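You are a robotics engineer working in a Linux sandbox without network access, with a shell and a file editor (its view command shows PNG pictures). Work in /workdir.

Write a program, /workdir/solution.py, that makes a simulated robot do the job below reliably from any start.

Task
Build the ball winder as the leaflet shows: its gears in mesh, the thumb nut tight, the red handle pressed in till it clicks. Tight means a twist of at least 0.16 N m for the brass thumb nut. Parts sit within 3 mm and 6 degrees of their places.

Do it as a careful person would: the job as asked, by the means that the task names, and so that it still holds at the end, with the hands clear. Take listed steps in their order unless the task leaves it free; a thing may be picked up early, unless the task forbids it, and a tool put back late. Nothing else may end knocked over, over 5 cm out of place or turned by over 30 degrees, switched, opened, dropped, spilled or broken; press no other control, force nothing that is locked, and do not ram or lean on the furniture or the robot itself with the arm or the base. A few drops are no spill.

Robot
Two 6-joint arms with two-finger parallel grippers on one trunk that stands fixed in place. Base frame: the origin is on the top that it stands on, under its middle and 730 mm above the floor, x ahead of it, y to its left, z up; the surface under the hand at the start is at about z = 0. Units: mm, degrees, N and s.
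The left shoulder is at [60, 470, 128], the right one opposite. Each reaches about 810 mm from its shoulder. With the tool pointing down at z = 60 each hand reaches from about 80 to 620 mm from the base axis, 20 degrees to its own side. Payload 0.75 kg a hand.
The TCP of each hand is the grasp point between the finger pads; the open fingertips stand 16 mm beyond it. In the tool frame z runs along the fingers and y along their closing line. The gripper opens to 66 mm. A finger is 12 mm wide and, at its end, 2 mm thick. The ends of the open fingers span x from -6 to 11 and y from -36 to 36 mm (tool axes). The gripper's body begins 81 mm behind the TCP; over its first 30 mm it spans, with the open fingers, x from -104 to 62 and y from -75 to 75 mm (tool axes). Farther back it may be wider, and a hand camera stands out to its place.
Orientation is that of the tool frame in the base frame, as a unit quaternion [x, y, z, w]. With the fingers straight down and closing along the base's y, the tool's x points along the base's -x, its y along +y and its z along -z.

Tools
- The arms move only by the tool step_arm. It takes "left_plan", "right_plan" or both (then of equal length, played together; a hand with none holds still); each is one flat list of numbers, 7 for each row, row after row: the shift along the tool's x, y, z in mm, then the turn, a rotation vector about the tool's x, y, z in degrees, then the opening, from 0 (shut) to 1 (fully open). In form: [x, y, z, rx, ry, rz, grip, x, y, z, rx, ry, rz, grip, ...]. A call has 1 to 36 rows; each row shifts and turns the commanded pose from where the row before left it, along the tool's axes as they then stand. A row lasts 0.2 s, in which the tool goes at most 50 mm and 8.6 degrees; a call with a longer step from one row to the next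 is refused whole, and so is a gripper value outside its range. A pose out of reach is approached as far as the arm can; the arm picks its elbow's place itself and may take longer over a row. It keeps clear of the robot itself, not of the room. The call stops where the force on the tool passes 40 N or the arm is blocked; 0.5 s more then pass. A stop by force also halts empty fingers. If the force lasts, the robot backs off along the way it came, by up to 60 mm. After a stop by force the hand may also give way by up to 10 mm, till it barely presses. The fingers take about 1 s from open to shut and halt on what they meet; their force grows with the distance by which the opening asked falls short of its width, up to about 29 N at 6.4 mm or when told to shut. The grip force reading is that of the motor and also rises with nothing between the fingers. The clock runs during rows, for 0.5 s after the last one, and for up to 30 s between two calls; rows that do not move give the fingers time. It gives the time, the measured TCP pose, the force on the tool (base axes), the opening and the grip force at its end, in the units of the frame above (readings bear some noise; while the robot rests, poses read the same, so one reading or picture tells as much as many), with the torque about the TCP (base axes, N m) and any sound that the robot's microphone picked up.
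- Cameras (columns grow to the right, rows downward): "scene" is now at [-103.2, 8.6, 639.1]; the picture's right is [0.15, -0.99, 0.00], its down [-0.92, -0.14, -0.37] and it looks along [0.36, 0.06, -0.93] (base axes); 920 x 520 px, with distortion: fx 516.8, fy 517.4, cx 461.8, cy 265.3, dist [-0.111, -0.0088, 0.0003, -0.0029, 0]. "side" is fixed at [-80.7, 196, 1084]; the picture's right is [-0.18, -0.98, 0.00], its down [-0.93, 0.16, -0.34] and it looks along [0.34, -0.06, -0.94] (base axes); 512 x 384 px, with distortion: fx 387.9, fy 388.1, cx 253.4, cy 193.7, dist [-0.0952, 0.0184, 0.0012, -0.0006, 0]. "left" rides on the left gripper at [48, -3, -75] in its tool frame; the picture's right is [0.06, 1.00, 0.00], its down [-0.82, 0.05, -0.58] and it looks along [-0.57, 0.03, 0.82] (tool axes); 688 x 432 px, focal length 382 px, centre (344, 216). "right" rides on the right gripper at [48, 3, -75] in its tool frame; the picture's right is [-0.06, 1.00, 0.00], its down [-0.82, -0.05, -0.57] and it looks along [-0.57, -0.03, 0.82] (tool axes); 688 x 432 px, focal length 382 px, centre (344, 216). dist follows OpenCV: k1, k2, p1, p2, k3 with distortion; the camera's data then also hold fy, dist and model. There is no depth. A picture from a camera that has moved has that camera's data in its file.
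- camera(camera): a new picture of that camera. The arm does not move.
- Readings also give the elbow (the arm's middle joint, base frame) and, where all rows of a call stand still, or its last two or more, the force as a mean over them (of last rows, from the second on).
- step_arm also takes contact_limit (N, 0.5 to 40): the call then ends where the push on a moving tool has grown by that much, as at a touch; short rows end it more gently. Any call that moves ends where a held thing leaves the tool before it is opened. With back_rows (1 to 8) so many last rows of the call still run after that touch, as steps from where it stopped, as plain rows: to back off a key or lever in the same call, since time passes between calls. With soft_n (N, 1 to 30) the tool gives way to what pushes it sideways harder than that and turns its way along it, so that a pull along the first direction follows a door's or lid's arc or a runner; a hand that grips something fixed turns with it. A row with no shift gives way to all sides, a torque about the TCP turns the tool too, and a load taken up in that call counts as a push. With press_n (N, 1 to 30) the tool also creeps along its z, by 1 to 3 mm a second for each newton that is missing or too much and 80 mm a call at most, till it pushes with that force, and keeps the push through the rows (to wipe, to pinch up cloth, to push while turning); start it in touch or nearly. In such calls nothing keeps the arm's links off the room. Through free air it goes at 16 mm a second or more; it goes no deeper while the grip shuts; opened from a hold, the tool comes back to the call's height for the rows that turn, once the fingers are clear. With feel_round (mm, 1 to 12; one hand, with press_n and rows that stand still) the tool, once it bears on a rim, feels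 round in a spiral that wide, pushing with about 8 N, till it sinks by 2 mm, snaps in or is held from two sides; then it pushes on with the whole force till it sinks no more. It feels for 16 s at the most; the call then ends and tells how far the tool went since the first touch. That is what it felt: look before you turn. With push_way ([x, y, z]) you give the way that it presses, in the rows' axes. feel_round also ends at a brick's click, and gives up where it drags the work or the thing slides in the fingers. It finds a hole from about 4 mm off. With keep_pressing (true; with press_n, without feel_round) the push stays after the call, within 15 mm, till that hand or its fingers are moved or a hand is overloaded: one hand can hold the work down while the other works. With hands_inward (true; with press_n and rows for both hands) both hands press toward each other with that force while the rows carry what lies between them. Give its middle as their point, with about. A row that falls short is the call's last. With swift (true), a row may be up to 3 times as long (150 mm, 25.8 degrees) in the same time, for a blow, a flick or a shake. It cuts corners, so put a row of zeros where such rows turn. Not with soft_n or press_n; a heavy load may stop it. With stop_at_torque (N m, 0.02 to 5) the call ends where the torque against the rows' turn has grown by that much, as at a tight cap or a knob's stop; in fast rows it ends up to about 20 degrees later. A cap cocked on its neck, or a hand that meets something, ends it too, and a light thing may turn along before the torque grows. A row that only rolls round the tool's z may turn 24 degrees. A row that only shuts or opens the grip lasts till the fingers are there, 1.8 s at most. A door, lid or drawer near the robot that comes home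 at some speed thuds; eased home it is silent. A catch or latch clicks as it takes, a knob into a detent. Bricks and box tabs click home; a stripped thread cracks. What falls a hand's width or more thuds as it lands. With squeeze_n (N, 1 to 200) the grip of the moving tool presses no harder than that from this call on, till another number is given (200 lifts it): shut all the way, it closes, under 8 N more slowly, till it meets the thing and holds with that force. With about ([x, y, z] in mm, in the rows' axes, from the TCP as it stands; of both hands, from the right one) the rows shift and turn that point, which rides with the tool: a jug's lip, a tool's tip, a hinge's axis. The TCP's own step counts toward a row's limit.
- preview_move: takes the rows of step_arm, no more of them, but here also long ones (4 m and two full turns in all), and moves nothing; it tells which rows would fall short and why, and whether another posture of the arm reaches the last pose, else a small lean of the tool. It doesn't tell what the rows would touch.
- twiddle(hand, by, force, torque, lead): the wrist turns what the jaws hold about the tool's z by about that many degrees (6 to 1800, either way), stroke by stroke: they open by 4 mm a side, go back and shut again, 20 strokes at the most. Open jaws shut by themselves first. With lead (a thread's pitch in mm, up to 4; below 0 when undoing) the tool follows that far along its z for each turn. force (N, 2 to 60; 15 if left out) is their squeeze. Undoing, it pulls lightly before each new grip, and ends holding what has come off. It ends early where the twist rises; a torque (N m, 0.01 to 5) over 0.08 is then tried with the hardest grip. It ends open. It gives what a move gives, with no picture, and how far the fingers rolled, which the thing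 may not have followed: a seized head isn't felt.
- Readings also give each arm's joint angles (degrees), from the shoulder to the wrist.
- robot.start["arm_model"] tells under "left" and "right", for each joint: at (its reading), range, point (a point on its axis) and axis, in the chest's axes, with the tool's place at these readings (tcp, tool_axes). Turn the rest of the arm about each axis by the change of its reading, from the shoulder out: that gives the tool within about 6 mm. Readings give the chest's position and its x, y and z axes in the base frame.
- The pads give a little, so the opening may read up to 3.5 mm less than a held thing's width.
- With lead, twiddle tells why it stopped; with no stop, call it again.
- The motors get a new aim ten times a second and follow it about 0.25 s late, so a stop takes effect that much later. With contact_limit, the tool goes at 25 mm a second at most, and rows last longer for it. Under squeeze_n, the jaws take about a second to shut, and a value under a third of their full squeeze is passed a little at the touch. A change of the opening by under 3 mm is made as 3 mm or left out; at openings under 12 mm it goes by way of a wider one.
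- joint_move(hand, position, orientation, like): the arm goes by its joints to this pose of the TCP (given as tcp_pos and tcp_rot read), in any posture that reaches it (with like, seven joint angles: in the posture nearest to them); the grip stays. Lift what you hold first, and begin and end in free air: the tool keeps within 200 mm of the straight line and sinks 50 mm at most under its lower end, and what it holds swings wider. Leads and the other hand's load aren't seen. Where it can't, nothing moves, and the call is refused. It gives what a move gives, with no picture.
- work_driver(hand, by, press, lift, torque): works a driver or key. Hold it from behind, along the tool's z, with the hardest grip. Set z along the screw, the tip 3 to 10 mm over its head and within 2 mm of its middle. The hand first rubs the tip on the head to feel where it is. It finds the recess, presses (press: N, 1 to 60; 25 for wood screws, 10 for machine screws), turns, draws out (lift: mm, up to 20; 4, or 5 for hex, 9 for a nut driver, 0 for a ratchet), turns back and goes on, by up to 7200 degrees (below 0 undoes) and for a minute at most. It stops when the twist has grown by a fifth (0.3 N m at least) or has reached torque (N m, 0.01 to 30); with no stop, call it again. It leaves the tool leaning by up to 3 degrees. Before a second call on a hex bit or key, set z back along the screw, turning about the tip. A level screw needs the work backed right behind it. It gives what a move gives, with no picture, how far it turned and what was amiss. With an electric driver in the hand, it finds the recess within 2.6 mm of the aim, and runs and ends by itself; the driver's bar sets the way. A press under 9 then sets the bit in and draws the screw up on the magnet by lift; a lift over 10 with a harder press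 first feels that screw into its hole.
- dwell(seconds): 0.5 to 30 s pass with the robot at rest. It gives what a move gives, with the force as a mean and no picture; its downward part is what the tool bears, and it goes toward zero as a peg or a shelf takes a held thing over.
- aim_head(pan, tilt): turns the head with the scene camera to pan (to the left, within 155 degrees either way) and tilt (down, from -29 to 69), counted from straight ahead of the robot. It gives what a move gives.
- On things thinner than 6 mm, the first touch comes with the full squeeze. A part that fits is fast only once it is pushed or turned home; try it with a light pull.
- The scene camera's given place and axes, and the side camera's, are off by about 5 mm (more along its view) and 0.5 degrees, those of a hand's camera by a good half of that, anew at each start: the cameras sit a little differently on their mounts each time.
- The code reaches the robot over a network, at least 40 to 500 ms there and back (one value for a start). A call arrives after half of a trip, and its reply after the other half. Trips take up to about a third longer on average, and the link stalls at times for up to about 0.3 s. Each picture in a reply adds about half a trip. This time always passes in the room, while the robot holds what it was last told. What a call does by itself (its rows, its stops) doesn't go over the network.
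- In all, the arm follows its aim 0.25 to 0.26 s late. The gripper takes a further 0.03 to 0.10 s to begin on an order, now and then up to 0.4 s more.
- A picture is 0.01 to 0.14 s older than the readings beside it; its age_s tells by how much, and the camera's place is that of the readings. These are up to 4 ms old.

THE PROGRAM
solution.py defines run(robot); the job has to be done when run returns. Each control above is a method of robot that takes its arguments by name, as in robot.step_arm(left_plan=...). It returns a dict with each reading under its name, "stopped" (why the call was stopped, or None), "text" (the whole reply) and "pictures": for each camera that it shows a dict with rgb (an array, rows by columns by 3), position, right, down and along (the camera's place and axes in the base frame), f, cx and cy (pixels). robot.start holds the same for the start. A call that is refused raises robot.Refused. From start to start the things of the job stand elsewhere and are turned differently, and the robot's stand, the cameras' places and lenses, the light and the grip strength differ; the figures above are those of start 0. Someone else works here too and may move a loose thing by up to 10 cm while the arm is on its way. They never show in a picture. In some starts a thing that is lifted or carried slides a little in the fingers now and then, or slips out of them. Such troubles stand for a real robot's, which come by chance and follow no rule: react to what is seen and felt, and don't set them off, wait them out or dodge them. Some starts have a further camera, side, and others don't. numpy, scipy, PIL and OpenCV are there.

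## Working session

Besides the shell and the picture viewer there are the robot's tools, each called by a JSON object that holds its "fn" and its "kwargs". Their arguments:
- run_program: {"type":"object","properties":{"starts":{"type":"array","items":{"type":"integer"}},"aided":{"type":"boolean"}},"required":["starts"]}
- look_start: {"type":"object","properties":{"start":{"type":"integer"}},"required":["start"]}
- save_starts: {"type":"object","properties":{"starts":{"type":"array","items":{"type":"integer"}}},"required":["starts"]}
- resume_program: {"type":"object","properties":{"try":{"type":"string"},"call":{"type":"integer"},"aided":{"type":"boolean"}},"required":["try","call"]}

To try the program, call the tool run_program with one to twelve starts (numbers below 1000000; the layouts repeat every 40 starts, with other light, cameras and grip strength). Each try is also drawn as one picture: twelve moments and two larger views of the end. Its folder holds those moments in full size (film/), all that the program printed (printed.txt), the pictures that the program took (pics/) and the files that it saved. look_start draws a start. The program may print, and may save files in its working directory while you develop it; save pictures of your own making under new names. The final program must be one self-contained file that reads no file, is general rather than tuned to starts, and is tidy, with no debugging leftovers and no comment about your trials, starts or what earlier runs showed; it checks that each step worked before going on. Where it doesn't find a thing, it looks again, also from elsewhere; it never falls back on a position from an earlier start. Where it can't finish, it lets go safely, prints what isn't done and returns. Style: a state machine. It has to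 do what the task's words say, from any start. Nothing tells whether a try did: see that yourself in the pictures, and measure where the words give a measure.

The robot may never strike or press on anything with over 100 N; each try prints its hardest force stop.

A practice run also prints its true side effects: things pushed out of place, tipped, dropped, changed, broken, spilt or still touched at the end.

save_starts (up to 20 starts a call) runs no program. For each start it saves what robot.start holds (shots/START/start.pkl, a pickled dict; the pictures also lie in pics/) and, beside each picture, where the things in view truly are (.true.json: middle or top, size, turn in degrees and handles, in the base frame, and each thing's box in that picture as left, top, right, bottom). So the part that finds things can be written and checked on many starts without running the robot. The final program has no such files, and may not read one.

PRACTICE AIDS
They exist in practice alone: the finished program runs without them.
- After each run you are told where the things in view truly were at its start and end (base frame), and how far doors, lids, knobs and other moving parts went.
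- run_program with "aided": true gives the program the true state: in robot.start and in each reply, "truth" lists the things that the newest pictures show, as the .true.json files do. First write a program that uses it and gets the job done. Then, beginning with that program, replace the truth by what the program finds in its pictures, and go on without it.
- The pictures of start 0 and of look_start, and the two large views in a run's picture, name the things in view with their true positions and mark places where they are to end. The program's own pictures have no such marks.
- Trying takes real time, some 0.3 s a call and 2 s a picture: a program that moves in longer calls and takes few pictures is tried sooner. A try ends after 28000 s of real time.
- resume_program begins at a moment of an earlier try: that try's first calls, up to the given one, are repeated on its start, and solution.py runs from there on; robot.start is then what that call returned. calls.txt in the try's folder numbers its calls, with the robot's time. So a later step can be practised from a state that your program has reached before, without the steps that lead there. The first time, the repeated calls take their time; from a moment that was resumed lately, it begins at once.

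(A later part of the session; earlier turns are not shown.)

View /workdir/view/a.png

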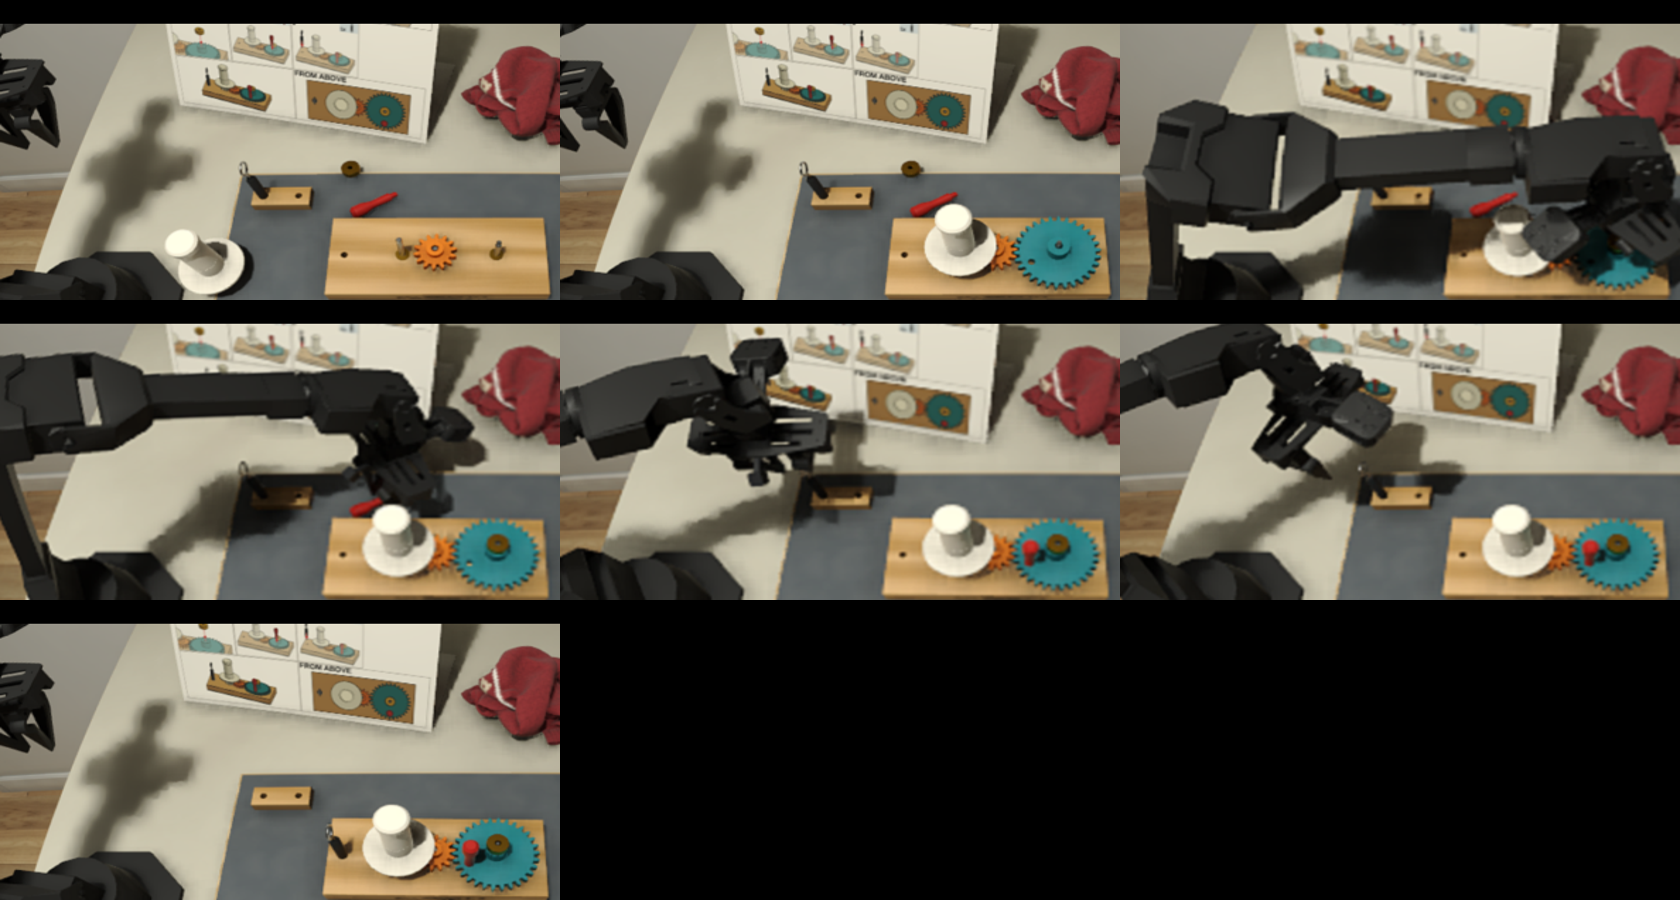

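```bash
cd /workdir && cat src/i_job.py
```

```text
# ---------------------------------------------------------------- the job

HEAD_VIEWS = ((0, 67), (14, 62), (-14, 62))
BASE_VIEWS = ((0, 75, -80), (0, 30, -10), (20, 10, -140))
MOST_SETBACKS, MOST_GRASPS = 13, 24
# The turns at which a gear is tried, which together span more than one of its teeth.
MESH_TURNS = {GEAR: (0, 0), SPINDLE: np.arange(-20, 25, 4), WHEEL: (0, 1.5, -1.5, 3, -3, 4.5, -4.5, 6)}
MESHED_BELOW = 6.5
# Where a part's foot may truly be, round the place at which it seems to be.
MISSES = np.mgrid[-6:6.1:0.5, -6:6.1:0.5, :1].reshape(3, -1).T


class Job:
    """The state machine: each state is a method that does one step and returns the next state."""

    def __init__(self, robot):
        self.bench = Bench(robot)
        self.todo = list(PARTS)
        self.setbacks = self.grasps = self.lag = 0
        self.calibrated, self.failed, self.touches = [], [], []
        self.grasp = self.seat = self.nut_height = self.stroke = None

    @property
    def part(self):
        return self.todo[0]

    @property
    def hand(self):
        return self.grasp.hand

    @property
    def height(self):
        """How far the held part's foot is above its seat."""
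        return (self.hand.pose @ self.hand.held)[2, 3] - self.seat[2, 3]

    @property
    def clicked(self):
        return "snap" in self.bench.heard or "click" in self.bench.heard

    def run(self, state=None):
        state = state or self.find_winder
        while state:
            try:
                state = state()
            except Setback as setback:
                print(f"Setback: {setback}.")
                self.setbacks += 1
                state = self.recover if self.setbacks <= MOST_SETBACKS and self.bench.placed else self.give_up

    # -- finding out where things are

    def find_winder(self):
        bench = self.bench
        for hand in bench.hands:
            x, _, z = hand.read[:3, 3]
            hand.glide(shifted(hand.read, (min(240 - x, 0), 0, max(250 - z, 0))), bench.parking(hand))
        for pan, tilt in HEAD_VIEWS:
            bench.call("aim_head", pan=pan, tilt=tilt)
            kit = find_kit(Shot(bench.picture("scene")))
            if kit is not None:
                bench.kit, bench.placed = kit, True
                return self.survey
        raise Setback("the winder's base does not show")

    def survey(self):
        """Looks from the head for all the parts that are still to be fitted."""
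        bench = self.bench
        for hand in bench.hands:
            bench.park(hand)
        for part in self.todo:
            bench.poses.pop(part, None)
        for pan, tilt in HEAD_VIEWS:
            shot = bench.overview(pan, tilt)
            grey = None if shot is None else mat_grey(shot, FIXTURES + bench.standing())
            if grey is not None:
                for part in self.todo:
                    if part not in bench.poses:
                        self.locate(part, shot, grey)
            if self.part in bench.poses:
                return self.search if self.setbacks else self.choose
        return self.search

    def locate(self, part, shot, grey, last=None, least=0.4):
        """Notes where a part is if the picture shows it this well, and tells whether it does."""
        bench = self.bench
        mounts = [bench.board @ GUIDE_STAND] if part is GUIDE else []
        if part is self.part and self.grasps:
            mounts += mounts_of(bench, part)
        seen = find_part(part, shot, grey, FIXTURES + bench.standing(but=part), last, mounts)
        if seen.quality > least:
            bench.poses[part] = seen.pose
        return seen.quality > least

    def search(self):
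        """Looks for the next part with the hands' cameras: where it seemed to be, and in doubt all over the board."""
        bench, part = self.bench, self.part
        last = bench.poses.get(part)
        views = [] if last is None else list(views_of(bench, carry(last, part.middle)))[self.setbacks % 2:][:2]
        for y in (230, 80, -80, -230) if last is None or self.setbacks % 4 == 0 else ():
            views += [next(views_of(bench, np.array([x, y, 0.0])), None) for x in (-30, 70, 170)]
        for hand, view in filter(None, views):
            bench.park(bench.other(hand))
            self.calibrate(hand)
            hand.opening = FULL_OPENING
            bench.travel(hand, view)
            shot = hand.look()
            if self.locate(part, shot, hand.grey, last, 0.67 if part is GUIDE else 0.47):
                return self.choose
        if last is None:
            raise Setback(f"the {part.name} is nowhere to be seen")
        return self.choose

    def choose(self):
        """Picks the hand and the grasp for the next part."""
        self.grasps += 1
        if self.grasps > MOST_GRASPS:
            return self.give_up
        bench, part = self.bench, self.part
        self.grasp = plan_grasp(bench, part, self.failed)
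        bench.park(bench.other(self.hand))
        self.calibrate(self.hand)
        return self.approach

    def calibrate(self, hand):
        """Teaches a hand, from three views of the base, where it and its camera truly are."""
        if hand in self.calibrated:
            return
        level, mounts = 165 if SPINDLE in self.todo else 190, []
        views = [hand_pose((x, hand.sense * y, level), hand.sense * yaw) for x, y, yaw in BASE_VIEWS]
        for view in views:
            if not mounts or mounts[-1].quality < 0.68:
                self.bench.travel(hand, view)
                mounts.append(hand.find_mount())
        hand.mount = best_of(mounts).pose
        for view in views:
            self.bench.travel(hand, view)
            hand.look()
        self.calibrated.append(hand)

    def inspect(self, hand, part):
        """Looks at a fitted part from near by, to know how its teeth, its hole or its loop stand."""
        bench, level = self.bench, 175 if hand.load else 150
        if part is GEAR:
            views = [hand_pose((0, WHEEL_Y + 10, 125), 90), hand_pose((0, WHEEL_Y + 35, 125), 90, 15)]
        elif part is WHEEL:
            yaws = hand.sense * np.array([-90, 0, -150])
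            views = [hand_pose((0, WHEEL_Y, level) - 32 * heading(yaw), yaw) for yaw in yaws]
        else:
            views = [hand_pose((0, GUIDE_Y, 125) + 18 * heading(yaw), yaw, -15) for yaw in (0, 90)]
        if part is not GUIDE and not hand.load:
            hand.opening = FULL_OPENING
        for view in views:
            if hand.joints_for(view) is None:
                continue
            bench.travel(hand, view)
            shot, solids, mounts = hand.look(), bench.standing(but=part) + bench.loads() + POSTS, mounts_of(bench, part)
            if part is GUIDE:
                guesses = [shifted(mounts[0], (x, y, 0)) for x, y in product((-1.5, 0, 1.5), repeat=2)]
                seen = max((match_loop(guess, shot, solids + FIXTURES, 90) for guess in guesses), key=merit)
            else:
                seen = match_near(part, mounts[:3], shot, solids, 2, (0.7, 0.7, 0.5, 0.5, 0.5, 8))
            if part is WHEEL and seen.quality > 0.35:
                seen = find_crank_hole(seen.pose, shot, solids)
            if seen.quality > 0.25:
                bench.poses[part] = seen.pose
                return True
        return False

    # -- taking a part

    def approach(self):
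        """Comes down over the part in two steps, looking at it at each."""
        bench, hand, part = self.bench, self.hand, self.part
        for distance in (55, 22):
            hand.opening, before = self.grasp.opening, self.grasp
            if distance > 22:
                bench.travel(hand, backed(before.pose, distance))
            else:
                hand.glide(backed(before.pose, 55), backed(before.pose, distance), step=14)
                hand.settle(backed(before.pose, distance), across=2, along=4, tries=2)
            shot, pose = hand.look(), bench.poses[part]
            seen = match_lying(part, pose, shot, FIXTURES + bench.standing(but=part))
            bench.poses[part] = seen.pose
            faint = part is GUIDE and (pose[2, 2] < 0.7 or is_mounted(bench, part, pose))
            found = seen.quality > (0.25 if faint else 0.55)
            found = found or self.locate(part, shot, hand.grey, pose, max(seen.quality, 0.4))
            if not found and seen.quality < 0.4:
                raise Setback(f"the {part.name} is not where it was")
            self.grasp = plan_grasp(bench, part, self.failed, before)
            shift, turn = np.linalg.norm(twist_of(inverse(before.pose) @ self.grasp.pose).reshape(2, 3), axis=1)
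            if self.hand is not hand or shift > distance / 2 or turn > distance:
                hand.back_off(max(55 - distance, 10))
                return self.choose
        return self.take

    def take(self):
        bench, hand, part = self.bench, self.hand, self.part
        hand.opening = self.grasp.opening
        self.failed.append(self.grasp)
        hand.glide(backed(self.grasp.pose, 22))
        if hand.glide(self.grasp.pose, step=8):
            raise Setback(f"the fingers met something at the {part.name}")
        hand.settle(self.grasp.pose, across=1.2, along=1.6)
        pose = bench.poses[part]
        self.close(self.grasp, pose)
        del bench.poses[part]
        if is_mounted(bench, part, pose):
            self.failed.pop()
            spin = bearing(pose[:3, 0])
            self.seat = frame(seat_of(bench, part), (spin - wrap(spin, 180) * (part is GUIDE)) * UP)
            return self.fitting
        hand.glide(shifted(hand.pose, 30 * UP), step=12)
        self.check_load(hand)
        self.failed.pop()
        return self.route

    def close(self, grasp, pose):
        hand = grasp.hand
        hand.open(0)
        if not 0.92 * grasp.hold.width - 4 < hand.width < 1.12 * grasp.hold.width + 2:
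            raise Setback(f"the fingers missed the {self.part.name}")
        hand.load, hand.held = self.part, inverse(hand.pose) @ pose
        hand.held[1, 3] -= carry(hand.held, grasp.hold.z * UP)[1]

    def pivoted(self, held, angle):
        """A part's pose in the fingers after it has turned about the line on which they pinch it."""
        pinch = carry(held, self.grasp.hold.z * UP)
        return frame(pinch, (0, angle, 0)) @ shifted(held, -pinch)

    def check_load(self, hand):
        """Measures how the part lies in the fingers, in which it may have slid or turned."""
        part = hand.load
        if not hand.holds:
            raise Setback(f"the {part.name} slipped out")
        shot = hand.look()
        pivots = [self.pivoted(hand.held, angle) for angle in (0, -50, -25, -12, 12, 25, 50)]
        turned = [hand.pose @ held @ frame(turn=spin * UP) for held in pivots for spin in part.spins][1:]
        seen = match_again(part, hand.pose @ hand.held, turned, shot, FIXTURES + self.bench.standing(), 6,
                           (2, 0.7, 2, 1.5, 4, 4), hand.pose[:3, :3])
        held = inverse(hand.pose) @ seen.pose
        # The guide's plain shaft shows less well in the fingers than it did before they closed.
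        telling = part is not GUIDE or self.setbacks or np.linalg.norm((held - hand.held)[:3, 3]) > 3.5
        if seen.quality > 0.3 and telling:
            hand.held = held
        elif part is not GUIDE and self.grasp.hold is TOP_HOLDS[part]:
            raise Setback(f"the {part.name} does not show in the fingers")
        return shot

    def route(self):
        """Decides whether the held part goes to its seat, to the other hand or back on the mat."""
        bench, hand, part = self.bench, self.hand, self.part
        if self.grasp.hold is not TOP_HOLDS[part]:
            passes = takeovers(part, hand.held)[0][0] < 30 and seat_costs(bench, part)[bench.other(hand)] < RELAY
            return self.hand_over if passes else self.set_down
        self.seat, cost = plan_seat(bench, hand, part, hand.held)
        self.touches = []
        return self.aiming if cost < RELAY else self.set_down

    def hand_over(self):
        """Passes a part that is held by its side to the other hand, which takes it from the top."""
        bench, giver, part = self.bench, self.hand, self.part
        meeting = plan_meeting(bench, giver)
        if meeting is None:
            return self.set_down
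        offer, grasp = meeting
        taker, seen_as = grasp.hand, inverse(offer @ giver.held) @ grasp.pose
        self.calibrate(taker)
        bench.park(taker)
        bench.travel(giver, offer)
        self.check_load(giver)
        pose, taker.opening, least = giver.pose @ giver.held, grasp.opening, 0.15 if part is GUIDE else 0.35
        bench.travel(taker, backed(pose @ seen_as, 70))
        for distance in (45, 22):
            taker.glide(backed(pose @ seen_as, distance))
            taker.settle(backed(pose @ seen_as, distance), across=2, along=4, tries=2)
            seen = match_again(part, pose, [], taker.look(), bench.beside(taker), 12, (4, 4, 4, 3, 3, 3))
            pose = seen.pose if seen.quality > least else pose
        if seen.quality <= least or not giver.holds:
            raise Setback(f"the {taker.side} hand does not see the {part.name}")
        taker.glide(pose @ seen_as, step=8)
        taker.settle(pose @ seen_as, across=1.0, along=2)
        self.close(grasp, pose)
        self.grasp, giver.load = grasp, None
        giver.open(giver.width + CLEAR_OPENING + 6)
        giver.back_off(60)
        giver.glide(shifted(giver.pose, (0, 70 * giver.sense, 0)))
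        bench.park(giver)
        self.check_load(taker)
        return self.route

    def set_down(self):
        bench, hand = self.bench, self.hand
        tool = plan_rest(bench, hand)
        bench.travel(hand, shifted(tool, 25 * UP))
        hand.glide(shifted(tool, -UP), step=8)
        hand.settle(shifted(tool, -UP), across=3, along=2, tries=2)
        self.let_go()
        return self.survey

    def let_go(self):
        hand, part = self.hand, self.part
        self.bench.poses[part], hand.load = hand.pose @ hand.held, None
        hand.release(CLEAR_OPENING)
        hand.back_off(45)

    # -- fitting a part

    @property
    def aiming(self):
        return self.sight if self.part in PEGS else self.align

    @property
    def fitting(self):
        return {NUT: self.screw, HANDLE: self.press, GUIDE: self.press}.get(self.part, self.lower)

    def tool_at(self, height, turn=0.0):
        return self.seat @ frame(height * UP, turn * UP) @ inverse(self.hand.held)

    def move_to(self, height, turn, step=4.0):
        """Sends the part to a height over its seat. The arm is soft: the more it lags, the harder it presses."""
        self.hand.glide(self.tool_at(height, turn), step=step)
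        self.lag += self.height - height

    def sink(self, height, turn=0.0):
        """Lowers the part in small steps to a height, unless it is held up before."""
        while self.height > height and self.lag < 4.5:
            self.move_to(self.height - 3, turn, 1.5)

    def hover(self, height, turn=0.0):
        """Takes the push off the part and brings it to a height."""
        self.move_to(height + max(self.lag, 0), turn, 7)
        self.lag = 0

    def align(self):
        """Brings a gear or the nut over its post."""
        bench, hand, rise = self.bench, self.hand, SEATS[self.part].rise
        if self.part is WHEEL:
            self.seat = meshed(self.seat, bench.poses[GEAR])
        bench.travel(hand, self.tool_at(rise + 22))
        self.check_load(hand)
        hand.glide(self.tool_at(rise + 12), step=8)
        self.check_load(hand)
        return self.enter

    def sight(self):
        """Holds a peg beside its hole, where one picture shows them both."""
        bench, hand = self.bench, self.hand
        for height in (12, 9):
            views = [self.tool_at(SEATS[self.part].rise + height) @ frame((0, side, 0)) for side in (16, -16)]
            view = max(views, key=lambda view: gaps(bench.standing(), carry(view @ hand.held, [25 * UP]))[0])
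            bench.travel(hand, shifted(view, 6 * UP))
            hand.glide(view, step=8)
            shot = self.check_load(hand)
            if self.part is GUIDE or self.follow_hole(shot):
                return self.enter
        self.inspect(hand, WHEEL)
        raise Setback("the handle's hole is not where it was")

    def follow_hole(self, shot):
        """Keeps the handle's seat on its hole, which turns with the wheel; tells whether that shows near by."""
        bench = self.bench
        pose, solids = bench.poses[WHEEL], bench.standing(but=WHEEL) + bench.loads()
        guesses = [pose @ frame(turn=angle * UP) for angle in (0, -4, 4)]
        seen = find_crank_hole(match_near(WHEEL, guesses, shot, solids, 2, (1, 1, 0.5, 0.5, 0.5, 4)).pose, shot, solids)
        if seen.quality > 0:
            bench.poses[WHEEL] = seen.pose
            self.seat[:3, 3] = seat_of(bench, HANDLE)
        return seen.quality > 0 and angle_between(seen.pose[:3, 0], pose[:3, 0]) < 18

    def enter(self):
        """Starts the part on its post or in its hole by a light touch, at the likeliest place that is left."""
        hand, part, held, rise = self.hand, self.part, self.hand.held, SEATS[self.part].rise
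        odds = np.exp(-np.linalg.norm(MISSES @ held[:2, :3].T / (1.6, 1.1), axis=1))
        for touch in self.touches:
            odds *= 1 - 0.8 * np.exp(-(np.linalg.norm(MISSES + touch, axis=1) / 1.7) ** 4)
        hand.held = held @ frame(MISSES[np.argmax(odds)])
        self.bench.heard, self.lag = "", 0
        self.hover(rise + 7)
        self.sink(rise - 4.5)
        if self.height > rise - 3 and hand.holds:
            self.touches.append((inverse(self.seat) @ hand.pose @ held)[:3, 3] * (1, 1, 0))
            self.hover(rise + 10)
            hand.held = held
            if len(self.touches) < 6 + 2 * self.setbacks:
                return self.aiming
        elif part not in PEGS:
            self.check_load(hand)
        if not hand.holds or self.height > rise - 2 or not is_mounted(self.bench, part, hand.pose @ hand.held):
            raise Setback(f"the {part.name} does not go in")
        return self.fitting

    def lower(self):
        """Lets a gear down its post; where its teeth land on its neighbour's, it is lifted and turned a little."""
        self.lag = 0
        for turn in MESH_TURNS[self.part]:
            self.hover(min(self.height, WHEEL_FACE + 2), turn)
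            self.sink(3, turn)
            for wiggle in (2.5, -2.5):
                if self.height > MESHED_BELOW:
                    self.move_to(self.height, turn + wiggle)
                    self.sink(3, turn + wiggle)
            if self.height < MESHED_BELOW:
                break
            self.hover(WHEEL_FACE + 3, turn)
        else:
            raise Setback(f"the {self.part.name} does not mesh")
        if self.height > 0:
            self.move_to(-1, turn)
        self.check_load(self.hand)
        if self.height > 4:
            raise Setback(f"the {self.part.name} does not go down its post")
        return self.release

    def screw(self):
        """Runs the nut down, stroke by stroke, until it bears."""
        hand, self.nut_height = self.hand, self.height
        if tilt_of(hand.pose) > 4 or np.linalg.norm(hand.held[:2, 3]) > 2.5:
            self.regrip(hand.rolled)
        self.stroke = roll_range(self.bench, hand)
        for _ in range(20):
            stopped = hand.roll(self.stroke[1] - hand.rolled, 8 if self.nut_height < 3.5 else 20, stop_at_torque=0.12)
            bears = stopped or hand.value("torque")[2] > 0.17
            self.regrip(self.stroke[0])
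            if bears and self.nut_height < 3.5:
                return self.tighten
        raise Setback("the thumb nut does not run down")

    def regrip(self, rolled):
        """Lets the nut go, rolls the hand back and takes it again where it shows: the base may have slid along."""
        bench, hand = self.bench, self.hand
        hand.load = None
        hand.open(self.grasp.hold.width + 12)
        hand.roll(rolled - hand.rolled, 22)
        shot = hand.look()
        pose, *others = (shifted(self.seat, (self.nut_height + more) * UP) for more in (0, 3, -3))
        seen = match_again(NUT, pose, others, shot, FIXTURES + bench.standing(), 4, (0.5, 0.5, 3, 1, 1, 1))
        if seen.quality < 0.25:
            raise Setback("the thumb nut does not show on its post")
        x, y, self.nut_height = (seen.pose - self.seat)[:3, 3]
        if not shot.anchored:
            bench.follow(frame((x, y, 0)))
        pose = frame(self.seat[:3, 3] + self.nut_height * UP)
        tool = grasp_pose(pose, self.grasp.hold, bearing(-hand.pose[:3, 0]), 0)
        hand.settle(shifted(tool, -0.5 * UP), across=1.3, along=2, tries=4)
        self.close(self.grasp, pose)

    def tighten(self):
        """Twists the nut in small steps until the wrist feels enough, its own friction allowed for."""
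        hand, best = self.hand, 0.0
        for _ in range(4):
            for _ in range(12):
                hand.roll(5, 2.6)
                best = max(best, hand.value("torque")[2])
                if best > TIGHT_TWIST + 0.17:
                    return self.release
            self.regrip(self.stroke[0])
        if best < TIGHT_TWIST + 0.09:
            raise Setback("the thumb nut does not come tight")
        return self.release

    def press(self):
        """Pushes the guide home, or the handle until it clicks."""
        hand, part = self.hand, self.part
        hand.glide(self.tool_at(0), step=4)
        for force in (10, 16, 22, 28, 30):
            if self.clicked or (part is GUIDE and force > 10 and self.height < 1):
                break
            hand.push(force, 8, push_way=(-hand.pose[2, :3]).tolist())
        hand.push(1, 6)
        if self.height > SEATS[part].rise - 6 and not (part is HANDLE and self.clicked):
            raise Setback(f"the {part.name} does not go home")
        if part is HANDLE and not self.clicked and self.setbacks < 5:
            self.let_go()
            raise Setback("the handle did not click")
        return self.release

    def release(self):
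        self.let_go()
        return self.verify

    def verify(self):
        """Looks whether the part stayed in its seat, and notes what the next part needs."""
        bench, hand, part = self.bench, self.hand, self.part
        shot, solids, pose = hand.look(), FIXTURES + POSTS + bench.standing(but=part), bench.poses[part]
        home, *others = (shifted(pose, (self.seat[2, 3] + height - pose[2, 3]) * UP) @ frame(turn=spin * UP)
                         for height in (0, 6, 12) for spin in part.spins)
        seen = match_again(part.body, home, others, shot, solids, 4, (1, 1, 4, 2, 2, 4))
        proud = part is not NUT and seen.pose[2, 3] > self.seat[2, 3] + 6
        if seen.quality < 0.25 or proud or not is_mounted(bench, part, seen.pose):
            raise Setback(f"the {part.name} is not in its seat")
        if part is GUIDE and self.inspect(hand, GUIDE):
            if abs(wrap(bearing(bench.poses[GUIDE][:3, 0]), 180)) > 3.5:
                return self.choose
        bench.poses[part] = frame(self.seat[:3, 3], bearing(seen.pose[:3, 0]) * UP)
        del self.todo[0]
        self.setbacks, self.grasps, self.failed = 0, 0, []
        if part in (SPINDLE, NUT):
            self.inspect(hand, GEAR if part is SPINDLE else WHEEL)
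        return self.survey if self.todo else self.finish

    # -- setbacks and ends

    def recover(self):
        """Frees the hands; a part that is still held is tried again, or set down to be taken anew."""
        bench = self.bench
        for hand in bench.hands:
            if not hand.holds:
                hand.load = None
                if not bench.parked(hand):
                    hand.open(max(hand.opening, hand.width + NARROW_OPENING))
                    hand.back_off(45)
        if not any(hand.load for hand in bench.hands):
            return self.survey if self.todo else self.finish
        hand, part = self.hand, self.part
        pose = hand.pose @ hand.held
        if part is NUT and is_mounted(bench, part, pose):
            self.let_go()
            return self.survey
        above = pose[:3, 3] - seat_of(bench, part)
        if np.hypot(above[0], above[1]) < 15:
            hand.glide(shifted(hand.pose, max(SEATS[part].rise + 18 - above[2], 0) * UP), step=8)
        bench.park(bench.other(hand))
        bench.overview(*HEAD_VIEWS[0])
        if self.setbacks % 3 == 0 and not (part in PEGS and self.grasp.hold is TOP_HOLDS[part]):
            return self.set_down
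        self.check_load(hand)
        return self.route

    def give_up(self):
        """Puts down what is held, takes the hands away and tells what is left undone."""
        for hand in self.bench.hands:
            with suppress(Setback):
                if hand.holds:
                    self.let_go() if is_mounted(self.bench, self.part, hand.pose @ hand.held) else self.set_down()
            with suppress(Setback):
                hand.open(max(hand.opening, hand.width + NARROW_OPENING))
                self.bench.park(hand)
        print("Not done:", ", ".join(part.name for part in self.todo) or "taking the hands away")

    def finish(self):
        for hand in self.bench.hands:
            self.bench.park(hand)
        print("The ball winder is built.")


def meshed(wheel, gear):
    """The wheel's pose turned by less than half a tooth so that its teeth fall between the gear's."""
    towards = bearing(gear[:3, 3] - wheel[:3, 3])
    tooth = (bearing(gear[:3, 0]) - towards - 180) * GEAR.teeth / 360
    spin = towards + (0.5 - tooth) * 360 / WHEEL.teeth
    return wheel @ frame(turn=wrap(spin - bearing(wheel[:3, 0]), 360 / WHEEL.teeth) * UP)


def run(robot):
    Job(robot).run()
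```

```bash
cd /workdir && cat src/d_sight.py; python3 dev/show.py 032_start146 "[69,70,75,76]" 2 1.0
```

```text
# ---------------------------------------------------------------- finding things

MAT_SPOTS = np.array([[x, y, BOARD_TOP] for x in range(-60, 151, 10) for y in range(-290, 281, 10)], float)
MAT_SPOTS = MAT_SPOTS[ground(MAT_SPOTS) == BOARD_TOP]
WORK_AREA = block(200, 420, -50, 50, 50, 0)
WORK_GRID = np.array([[x, y, 20] for x in range(-120, 231, 70) for y in range(-385, 386, 70)], float)

# Tests on the log ratios red/green and green/blue and the log brightness, against the mat's.
COLOURS = {
    GEAR: lambda a, b, light: (b > 0.55) & (a > 0.52 * b) & (a < 1.2 * b) & (a + b > 1.1),
    SPINDLE: lambda a, b, light: (light > 0.3) & (np.abs(a) < 0.25) & (b < 0.25),
    WHEEL: lambda a, b, light: a < -0.3,
    NUT: lambda a, b, light: (b > 0.6) & (a < 0.5 * b),
    HANDLE: lambda a, b, light: (a > 0.45) & (b < 0.45 * a),
    GUIDE: lambda a, b, light: (light < -0.5) & (np.abs(a) < 0.25) & (np.abs(b) < 0.3),
}

# Tilts in which a part comes to rest: as it is laid out, leaning on an edge, and after a tumble.
STANCES = {
    GEAR: ((0,), (16, 30), (90, 155, 180)),
    SPINDLE: ((0,), (10,), (47, 106, 124, 180)),
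    WHEEL: ((0,), (8, 18, 30), (156, 180)),
    NUT: ((0,), (18, 45), (90, 180)),
    HANDLE: ((85,), (73, 98), (0, 180)),
    GUIDE: ((90,), (68, 110), ()),
}

# The quality is the share of a thing's edges that show where they should; the count is their number.
Sighting = namedtuple("Sighting", "pose quality count", defaults=[0])

# Shifts, turns and spins from which a fit is begun again.
SHAKES = np.random.default_rng(0).normal(size=(30, 7)) * (3, 3, 0, 5, 5, 6, 25)


def best_of(sightings):
    return max(sightings, key=lambda sighting: sighting.quality, default=Sighting(None, 0.0))


def merit(sighting):
    return sighting.quality * sighting.count


def clearer(first, second):
    """The first sighting, unless the second is clearly better."""
    return second if merit(second) > 1.3 * merit(first) else first


def tints(shot, grey):
    level = np.log(shot.rgb + 10) - grey
    return level[..., 0] - level[..., 1], level[..., 1] - level[..., 2], level[..., 1]


def mat_grey(shot, solids):
    """The mat's colour in this picture, or None if too little of it shows."""
    spots = MAT_SPOTS[shot.sees(carry(inverse(shot.pose), MAT_SPOTS))]
    spots = spots[~hidden(solids, spots + UP, shot.pose[:3, 3], 0)]
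    if len(spots) < 25:
        return None
    level = np.log(shot.colours(shot.pixels(spots)) + 10)
    return np.median(level[level[:, 1] >= np.percentile(level[:, 1], 40)], 0)


def patches(shot, mask, z):
    """The outlines of a mask's patches, laid on the level z."""
    mask = cv2.morphologyEx((mask & (shot.blocked == 0)).astype(np.uint8), cv2.MORPH_OPEN, np.ones((3, 3)))
    contours = cv2.findContours(mask, cv2.RETR_EXTERNAL, cv2.CHAIN_APPROX_NONE)[0]
    return [shot.on_level(c, z)[:, :2].astype(np.float32) for c in contours if len(c) > 12]


def kit_edges(outline, eye, solids):
    points = outline[:, :3]
    return outline[~(hidden([BASE, HOLDER], points, eye, -0.5) | hidden(POSTS + solids, points, eye, 1.0))]


def fit_kit(shot, place, covariance, board, solids, reaches, search):
    """Fits the edges of the base and of the board, which has the given pose; place(x) is the camera's pose."""
    outline = np.vstack([BASE_OUTLINE, moved(board, BOARD_OUTLINE)])
    view = (shot, lambda x: inverse(place(x)), lambda pose: kit_edges(outline, inverse(pose)[:3, 3], solids))
    return fit_outlines([view], covariance, reaches, search)


def fit_slide(shot, board, solids):
    """How the base has slid on the board, the camera's pose that goes with it, and the share of edges that fit."""
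    on_base, on_board = (kit_edges(outline, shot.pose[:3, 3], solids)
                         for outline in (BASE_OUTLINE, moved(board, BOARD_OUTLINE)))

    def back(x):
        return inverse(nudged(shot.pose, x[:6]))

    def attempt(turn, search):
        def slid(x):
            return frame((x[6], x[7], 0), (x[8] + turn) * UP)

        views = [(shot, lambda x: back(x) @ slid(x), lambda pose: on_base), (shot, back, lambda pose: on_board)]
        fit = fit_outlines(views, np.diag([5, 5, 8, 1, 1, 1, 12, 12, 3]) ** 2, search=search)
        return slid(fit.x), inverse(back(fit.x)), fit.support

    return max((attempt(0, 11), attempt(0, 35), attempt(7, 35), attempt(-7, 35)), key=lambda found: found[2])


def find_kit(shot):
    """The kit's pose in the robot's frame from a picture of the head, or None."""
    level = np.log(shot.rgb + 10).reshape(-1, 3)
    a, b, _ = tints(shot, np.median(level[level[:, 1] > np.median(level[:, 1])], 0))
    wood = cv2.morphologyEx(((b > 0.17) & (b < 0.6) & (a > 0.05)).astype(np.uint8), cv2.MORPH_OPEN, np.ones((7, 7)))
    found = []
    for patch in patches(shot, wood > 0, BASE_TOP):
        centre, (across, along), yaw = cv2.minAreaRect(patch)
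        if across > along:
            across, along, yaw = along, across, yaw + 90
        if not (90 < across < 190 and 220 < along < 360):
            continue
        for turn in (0, 180):
            guess = frame((*centre, 0), (0, 0, yaw + turn))
            fit = fit_kit(shot, lambda x: inverse(nudged(guess, x)) @ shot.pose,
                          np.diag([15, 15, 5, 0.6, 0.6, 4]) ** 2, np.eye(4), [], (12, 8, 5, 3, 2), 20)
            kit = nudged(guess, fit.x)
            found.append(Sighting(frame((*kit[:2, 3], 0), (0, 0, bearing(kit[:, 0]))), fit.support))
    best = best_of(found)
    return best.pose if best.quality > 0.55 else None


def part_edges(part, eye, pose, solids):
    """The part's edges, in its own frame, that an eye sees past the other solids."""
    edges = part.outline(carry(inverse(pose), eye))
    return edges[~hidden(solids, carry(pose, edges[:, :3]), eye, -0.8)]


def refine(part, pose, shot, solids, spread, axes=np.eye(3), reaches=(8, 5, 3, 2)):
    """Fits a part's pose to a picture; spread is the doubt of its middle, then of its turn, along the axes."""
    middle, back = carry(pose, part.middle), inverse(shot.pose)

    def at(x):
        return frame(middle + axes @ x[:3], axes @ x[3:]) @ shifted(pose, -middle)

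    view = (shot, lambda x: back @ at(x), lambda seen: part_edges(part, shot.pose[:3, 3], shot.pose @ seen, solids))
    fit = fit_outlines([view], np.diag(spread) ** 2.0, reaches)
    return Sighting(at(fit.x), fit.support * min(fit.count / 20, 1), fit.count)


def stances(part, tilts):
    for tilt in tilts:
        count = 1 if tilt % 180 == 0 else 24 if part.height > 50 and 30 < tilt < 150 else 8
        for way in np.arange(count) * 360 / count:
            for spin in part.spins:
                yield frame(turn=way * UP) @ frame(turn=(tilt, 0, 0)) @ frame(turn=spin * UP)


def doubt_at_rest(pose):
    """How far a resting part may be off: hardly at all in height and tilt if it stands flat."""
    if abs(pose[2, 2]) > 0.999:
        return 4, 4, 1, 0.5, 0.5, 8
    return 4, 4, 4, 8, 8, 8


def rest_on_ray(part, pose, shot, pixel, solids):
    """The part at rest where its middle shows at this pixel."""
    for _ in range(3):
        middle = carry(pose, part.middle)
        pose = shifted(pose, shot.on_level(pixel, middle[2])[0] - middle)
        rested = part.resting(pose, solids)
        pose = shifted(pose, 0.7 * (rested[:3, 3] - pose[:3, 3]))
    return rested


def slide(part, pose, shot, solids, reach):
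    """The pixel, within reach mm, at which the part's middle fits best, and the score there."""
    eye, middle = shot.pose[:3, 3], carry(pose, part.middle)
    edges = moved(inverse(shot.pose) @ pose, part_edges(part, eye, pose, solids))
    edges = edges[edges[:, 9:].any(1) & shot.sees(edges[:, :3])]
    if len(edges) < 12:
        return shot.pixels(middle), 0.0
    shift, score = shot.best_shift(edges, int(reach * shot.focal[0] / np.linalg.norm(middle - eye)) + 1)
    return shot.pixels(middle) + shift, score


def slides(part, guesses, shot, solids, reach):
    """The best pixel, its score and the pose for each guess; the best first."""
    return sorted(((*slide(part, pose, shot, solids, reach), pose) for pose in guesses), key=lambda entry: -entry[1])


def match_near(part, guesses, shot, solids, reach, spread, axes=np.eye(3)):
    """The best fit near some guessed poses of a part that need not rest on the ground."""
    found = []
    for pixel, _, pose in slides(part, guesses, shot, solids, reach)[:3]:
        middle = carry(pose, part.middle)
        way = unit(shot.rays(pixel)[0]) * np.linalg.norm(middle - shot.pose[:3, 3])
        found.append(refine(part, shifted(pose, shot.pose[:3, 3] + way - middle), shot, solids, spread, axes))
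    return max(found, key=merit)


def match_again(part, pose, others, shot, solids, reach, spread, axes=np.eye(3)):
    """Confirms a known pose, unless a fit farther off or near one of the other guesses is clearly better."""
    kept = refine(part, pose, shot, solids, np.divide(spread, 2), axes, (4, 3, 2))
    found = match_near(part, [pose] + others, shot, solids, reach, spread, axes)
    better = 1 - found.quality < (0.55 if part.tone in (DARK, WARM) else 0.85) * (1 - kept.quality)
    return found if better and found.count > kept.count else kept


def match_loop(pose, shot, solids, span):
    """The guide's pose, turned about its axis, within so many degrees, to where its loop shows."""
    return max((refine(GUIDE, pose @ frame(turn=angle * UP), shot, solids, (0.7,) * 5 + (3,), reaches=(6, 4, 3, 2))
                for angle in range(-span, span + 1, 5)), key=merit)


def match_fallen(pose, shot, solids):
    """The guide's fit near a pose if it lies flat on the ground."""
    middle = carry(pose, GUIDE.middle)
    place = shot.on_level(shot.pixels(middle), ground(middle[None])[0] + GUIDE.radius)[0]
    flat = frame(place, (bearing(pose[:3, 2]) + 90) * UP) @ frame(turn=(90, 0, 0)) @ frame(-GUIDE.middle)
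    return match_loop(match_again(GUIDE, flat, [], shot, solids, 4, (3, 3, 0.5, 0.5, 0.5, 4)).pose, shot, solids, 35)


def match_lying(part, pose, shot, solids):
    """Confirms a resting part's pose; a flat part looks much alike from below, so it is also tried upside down."""
    doubt, upright = doubt_at_rest(pose), pose[2, 2] > 0.7
    seen = match_again(part.body if upright else part, pose, [], shot, solids, 6, doubt)
    if part is GUIDE and not upright:
        return clearer(match_fallen(seen.pose, shot, solids), seen)
    if part.height > 50 or pose[2, 3] > BASE_TOP + part.height:
        return seen
    flips = [pose @ frame(2 * part.middle, (180, 0, 0)) @ frame(turn=spin * UP) for spin in part.spins]
    return clearer(seen, match_near(part, flips, shot, solids, 6, doubt))


def fit_resting(part, pose, pixel, shot, solids):
    """Fits a part at rest with its middle near a pixel. It counts less if much is hidden, or nothing bears it."""
    pose = rest_on_ray(part, pose, shot, pixel, solids)
    pose, quality, count = refine(part, pose, shot, solids, doubt_at_rest(pose))
    hull = carry(pose, part.hull)
    gap = gaps(solids + POSTS + [TABLE], hull)
    feet = hull[gap < max(gap.min(), 0) + 3] - carry(pose, part.middle)
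    steady = min(np.max(feet @ heading(way)) for way in range(0, 360, 20)) > -5
    whole = len(part.outline(carry(inverse(pose), shot.pose[:3, 3])))
    return Sighting(pose, np.sqrt(quality * count / whole) * (1 if steady else 0.75), count)


def polish(part, seen, shot, solids):
    """Improves the fit of a tilted part at rest by fitting again from poses round it."""
    for shake in SHAKES if abs(seen.pose[2, 2]) < 0.999 else ():
        if seen.quality > 0.8:
            break
        middle = carry(seen.pose, part.middle)
        pose = frame(middle, shake[3:6]) @ shifted(seen.pose, -middle) @ frame(turn=shake[6] * UP)
        seen = max(seen, fit_resting(part, pose, shot.pixels(middle + shake[:3]), shot, solids), key=merit)
    return seen


def match_resting(part, tilts, places, shot, solids, reach):
    """Fits of a part that rests with one of these tilts near one of these places."""
    guesses = [part.resting(shifted(stance, place - carry(stance, part.middle)), solids)
               for stance in stances(part, tilts) for place in places]
    best = slides(part, guesses, shot, solids, reach)[:3 + int(len(guesses) ** 0.4)]
    fits = [fit_resting(part, pose, pixel, shot, solids) for pixel, score, pose in best if score > 0.1]
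    return [polish(part, seen, shot, solids) for seen in sorted(fits, key=merit)[-3:]]


def coloured(part, pose, shot, mask, solids):
    """The share of the part's unhidden body that has its colour in the picture."""
    body = carry(pose, part.body.hull * (0.7, 0.7, 0.9) + 0.1 * part.middle)
    body = body[shot.sees(carry(inverse(shot.pose), body)) & ~hidden(solids, body, shot.pose[:3, 3], -0.8)]
    u, v = np.round(shot.pixels(body)).astype(int).T
    return float(np.mean(mask[v, u])) if len(body) else 0.0


def places_of(part, shot, mask):
    """Where patches of the part's colour lie in the work area, the likeliest first."""
    area = max(np.pi * part.radius ** 2, 1.4 * part.radius * part.height)
    found = []
    for patch in patches(shot, mask, BOARD_TOP + min(part.height / 2, part.radius)):
        centre = np.array([*cv2.minAreaRect(patch)[0], 0.0])
        share = cv2.contourArea(patch) / area
        if gaps([WORK_AREA], centre[None])[0] < 0 and 0.08 < share < 4:
            found.append((abs(np.log(share)), centre))
    return [place for _, place in sorted(found, key=lambda entry: entry[0])][:4]


def find_part(part, shot, grey, solids, last, mounts):
    """Looks for a part in these upright poses, in and near its last known pose if any, then wherever it may show."""
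    mask = COLOURS[part](*tints(shot, grey))
    found, groups = [], []

    def weigh(seen, likelihood, least=0.5):
        colour = min(least + coloured(part, seen.pose, shot, mask, solids), 1)
        found.append(Sighting(seen.pose, seen.quality * colour * likelihood))

    if mounts:
        weigh(match_near(part, mounts, shot, solids, 2, (0.7, 0.7, 3, 1, 1, 5)), 1.2, 0.3)
    if last is not None:
        pixel, _ = slide(part, last, shot, solids, 6)
        weigh(polish(part, fit_resting(part, last, pixel, shot, solids), shot, solids), 1.1)
        groups.append(([carry(last, part.middle)], 12 + part.height / 5))
    if part is SPINDLE:
        groups.append((WORK_GRID[shot.sees(carry(inverse(shot.pose), WORK_GRID))], 40))
    else:
        groups += [([place], 8 + part.height / 5) for place in places_of(part, shot, mask)]
    for (tilts, likelihood), (places, reach) in product(zip(STANCES[part], (1.0, 0.93, 0.86)), groups):
        if best_of(found).quality < 0.8 * likelihood:
            for seen in match_resting(part, tilts, places, shot, solids, reach):
                weigh(seen, likelihood)
    return best_of(found)


def find_crank_hole(wheel, shot, solids):
    """The wheel's pose turned by whole teeth so that its x axis points at the handle's hole, if that shows."""
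    found, eye = [Sighting(wheel, 0.0)], shot.pose[:3, 3]
    for tooth in range(WHEEL.teeth):
        pose = wheel @ frame(turn=(0, 0, tooth * 360 / WHEEL.teeth))
        inner, outer = (carry(pose, ring((CRANK_RADIUS, 0, WHEEL_FACE), radius, ANY, 12)[:, :3]) for radius in (2.2, 7))
        covered = hidden(solids + placed(pose, WHEEL.core[1:]), inner, eye, 1)
        if np.all(shot.sees(carry(inverse(shot.pose), outer)) & ~covered):
            inside, around = (np.log(shot.colours(shot.pixels(rim)) + 10) @ (1, -0.5, -0.5) for rim in (inner, outer))
            redder = np.median(inside) - np.percentile(around, 75)
            found.append(Sighting(pose, redder * (redder > 0.25)))
    return best_of(found)
```

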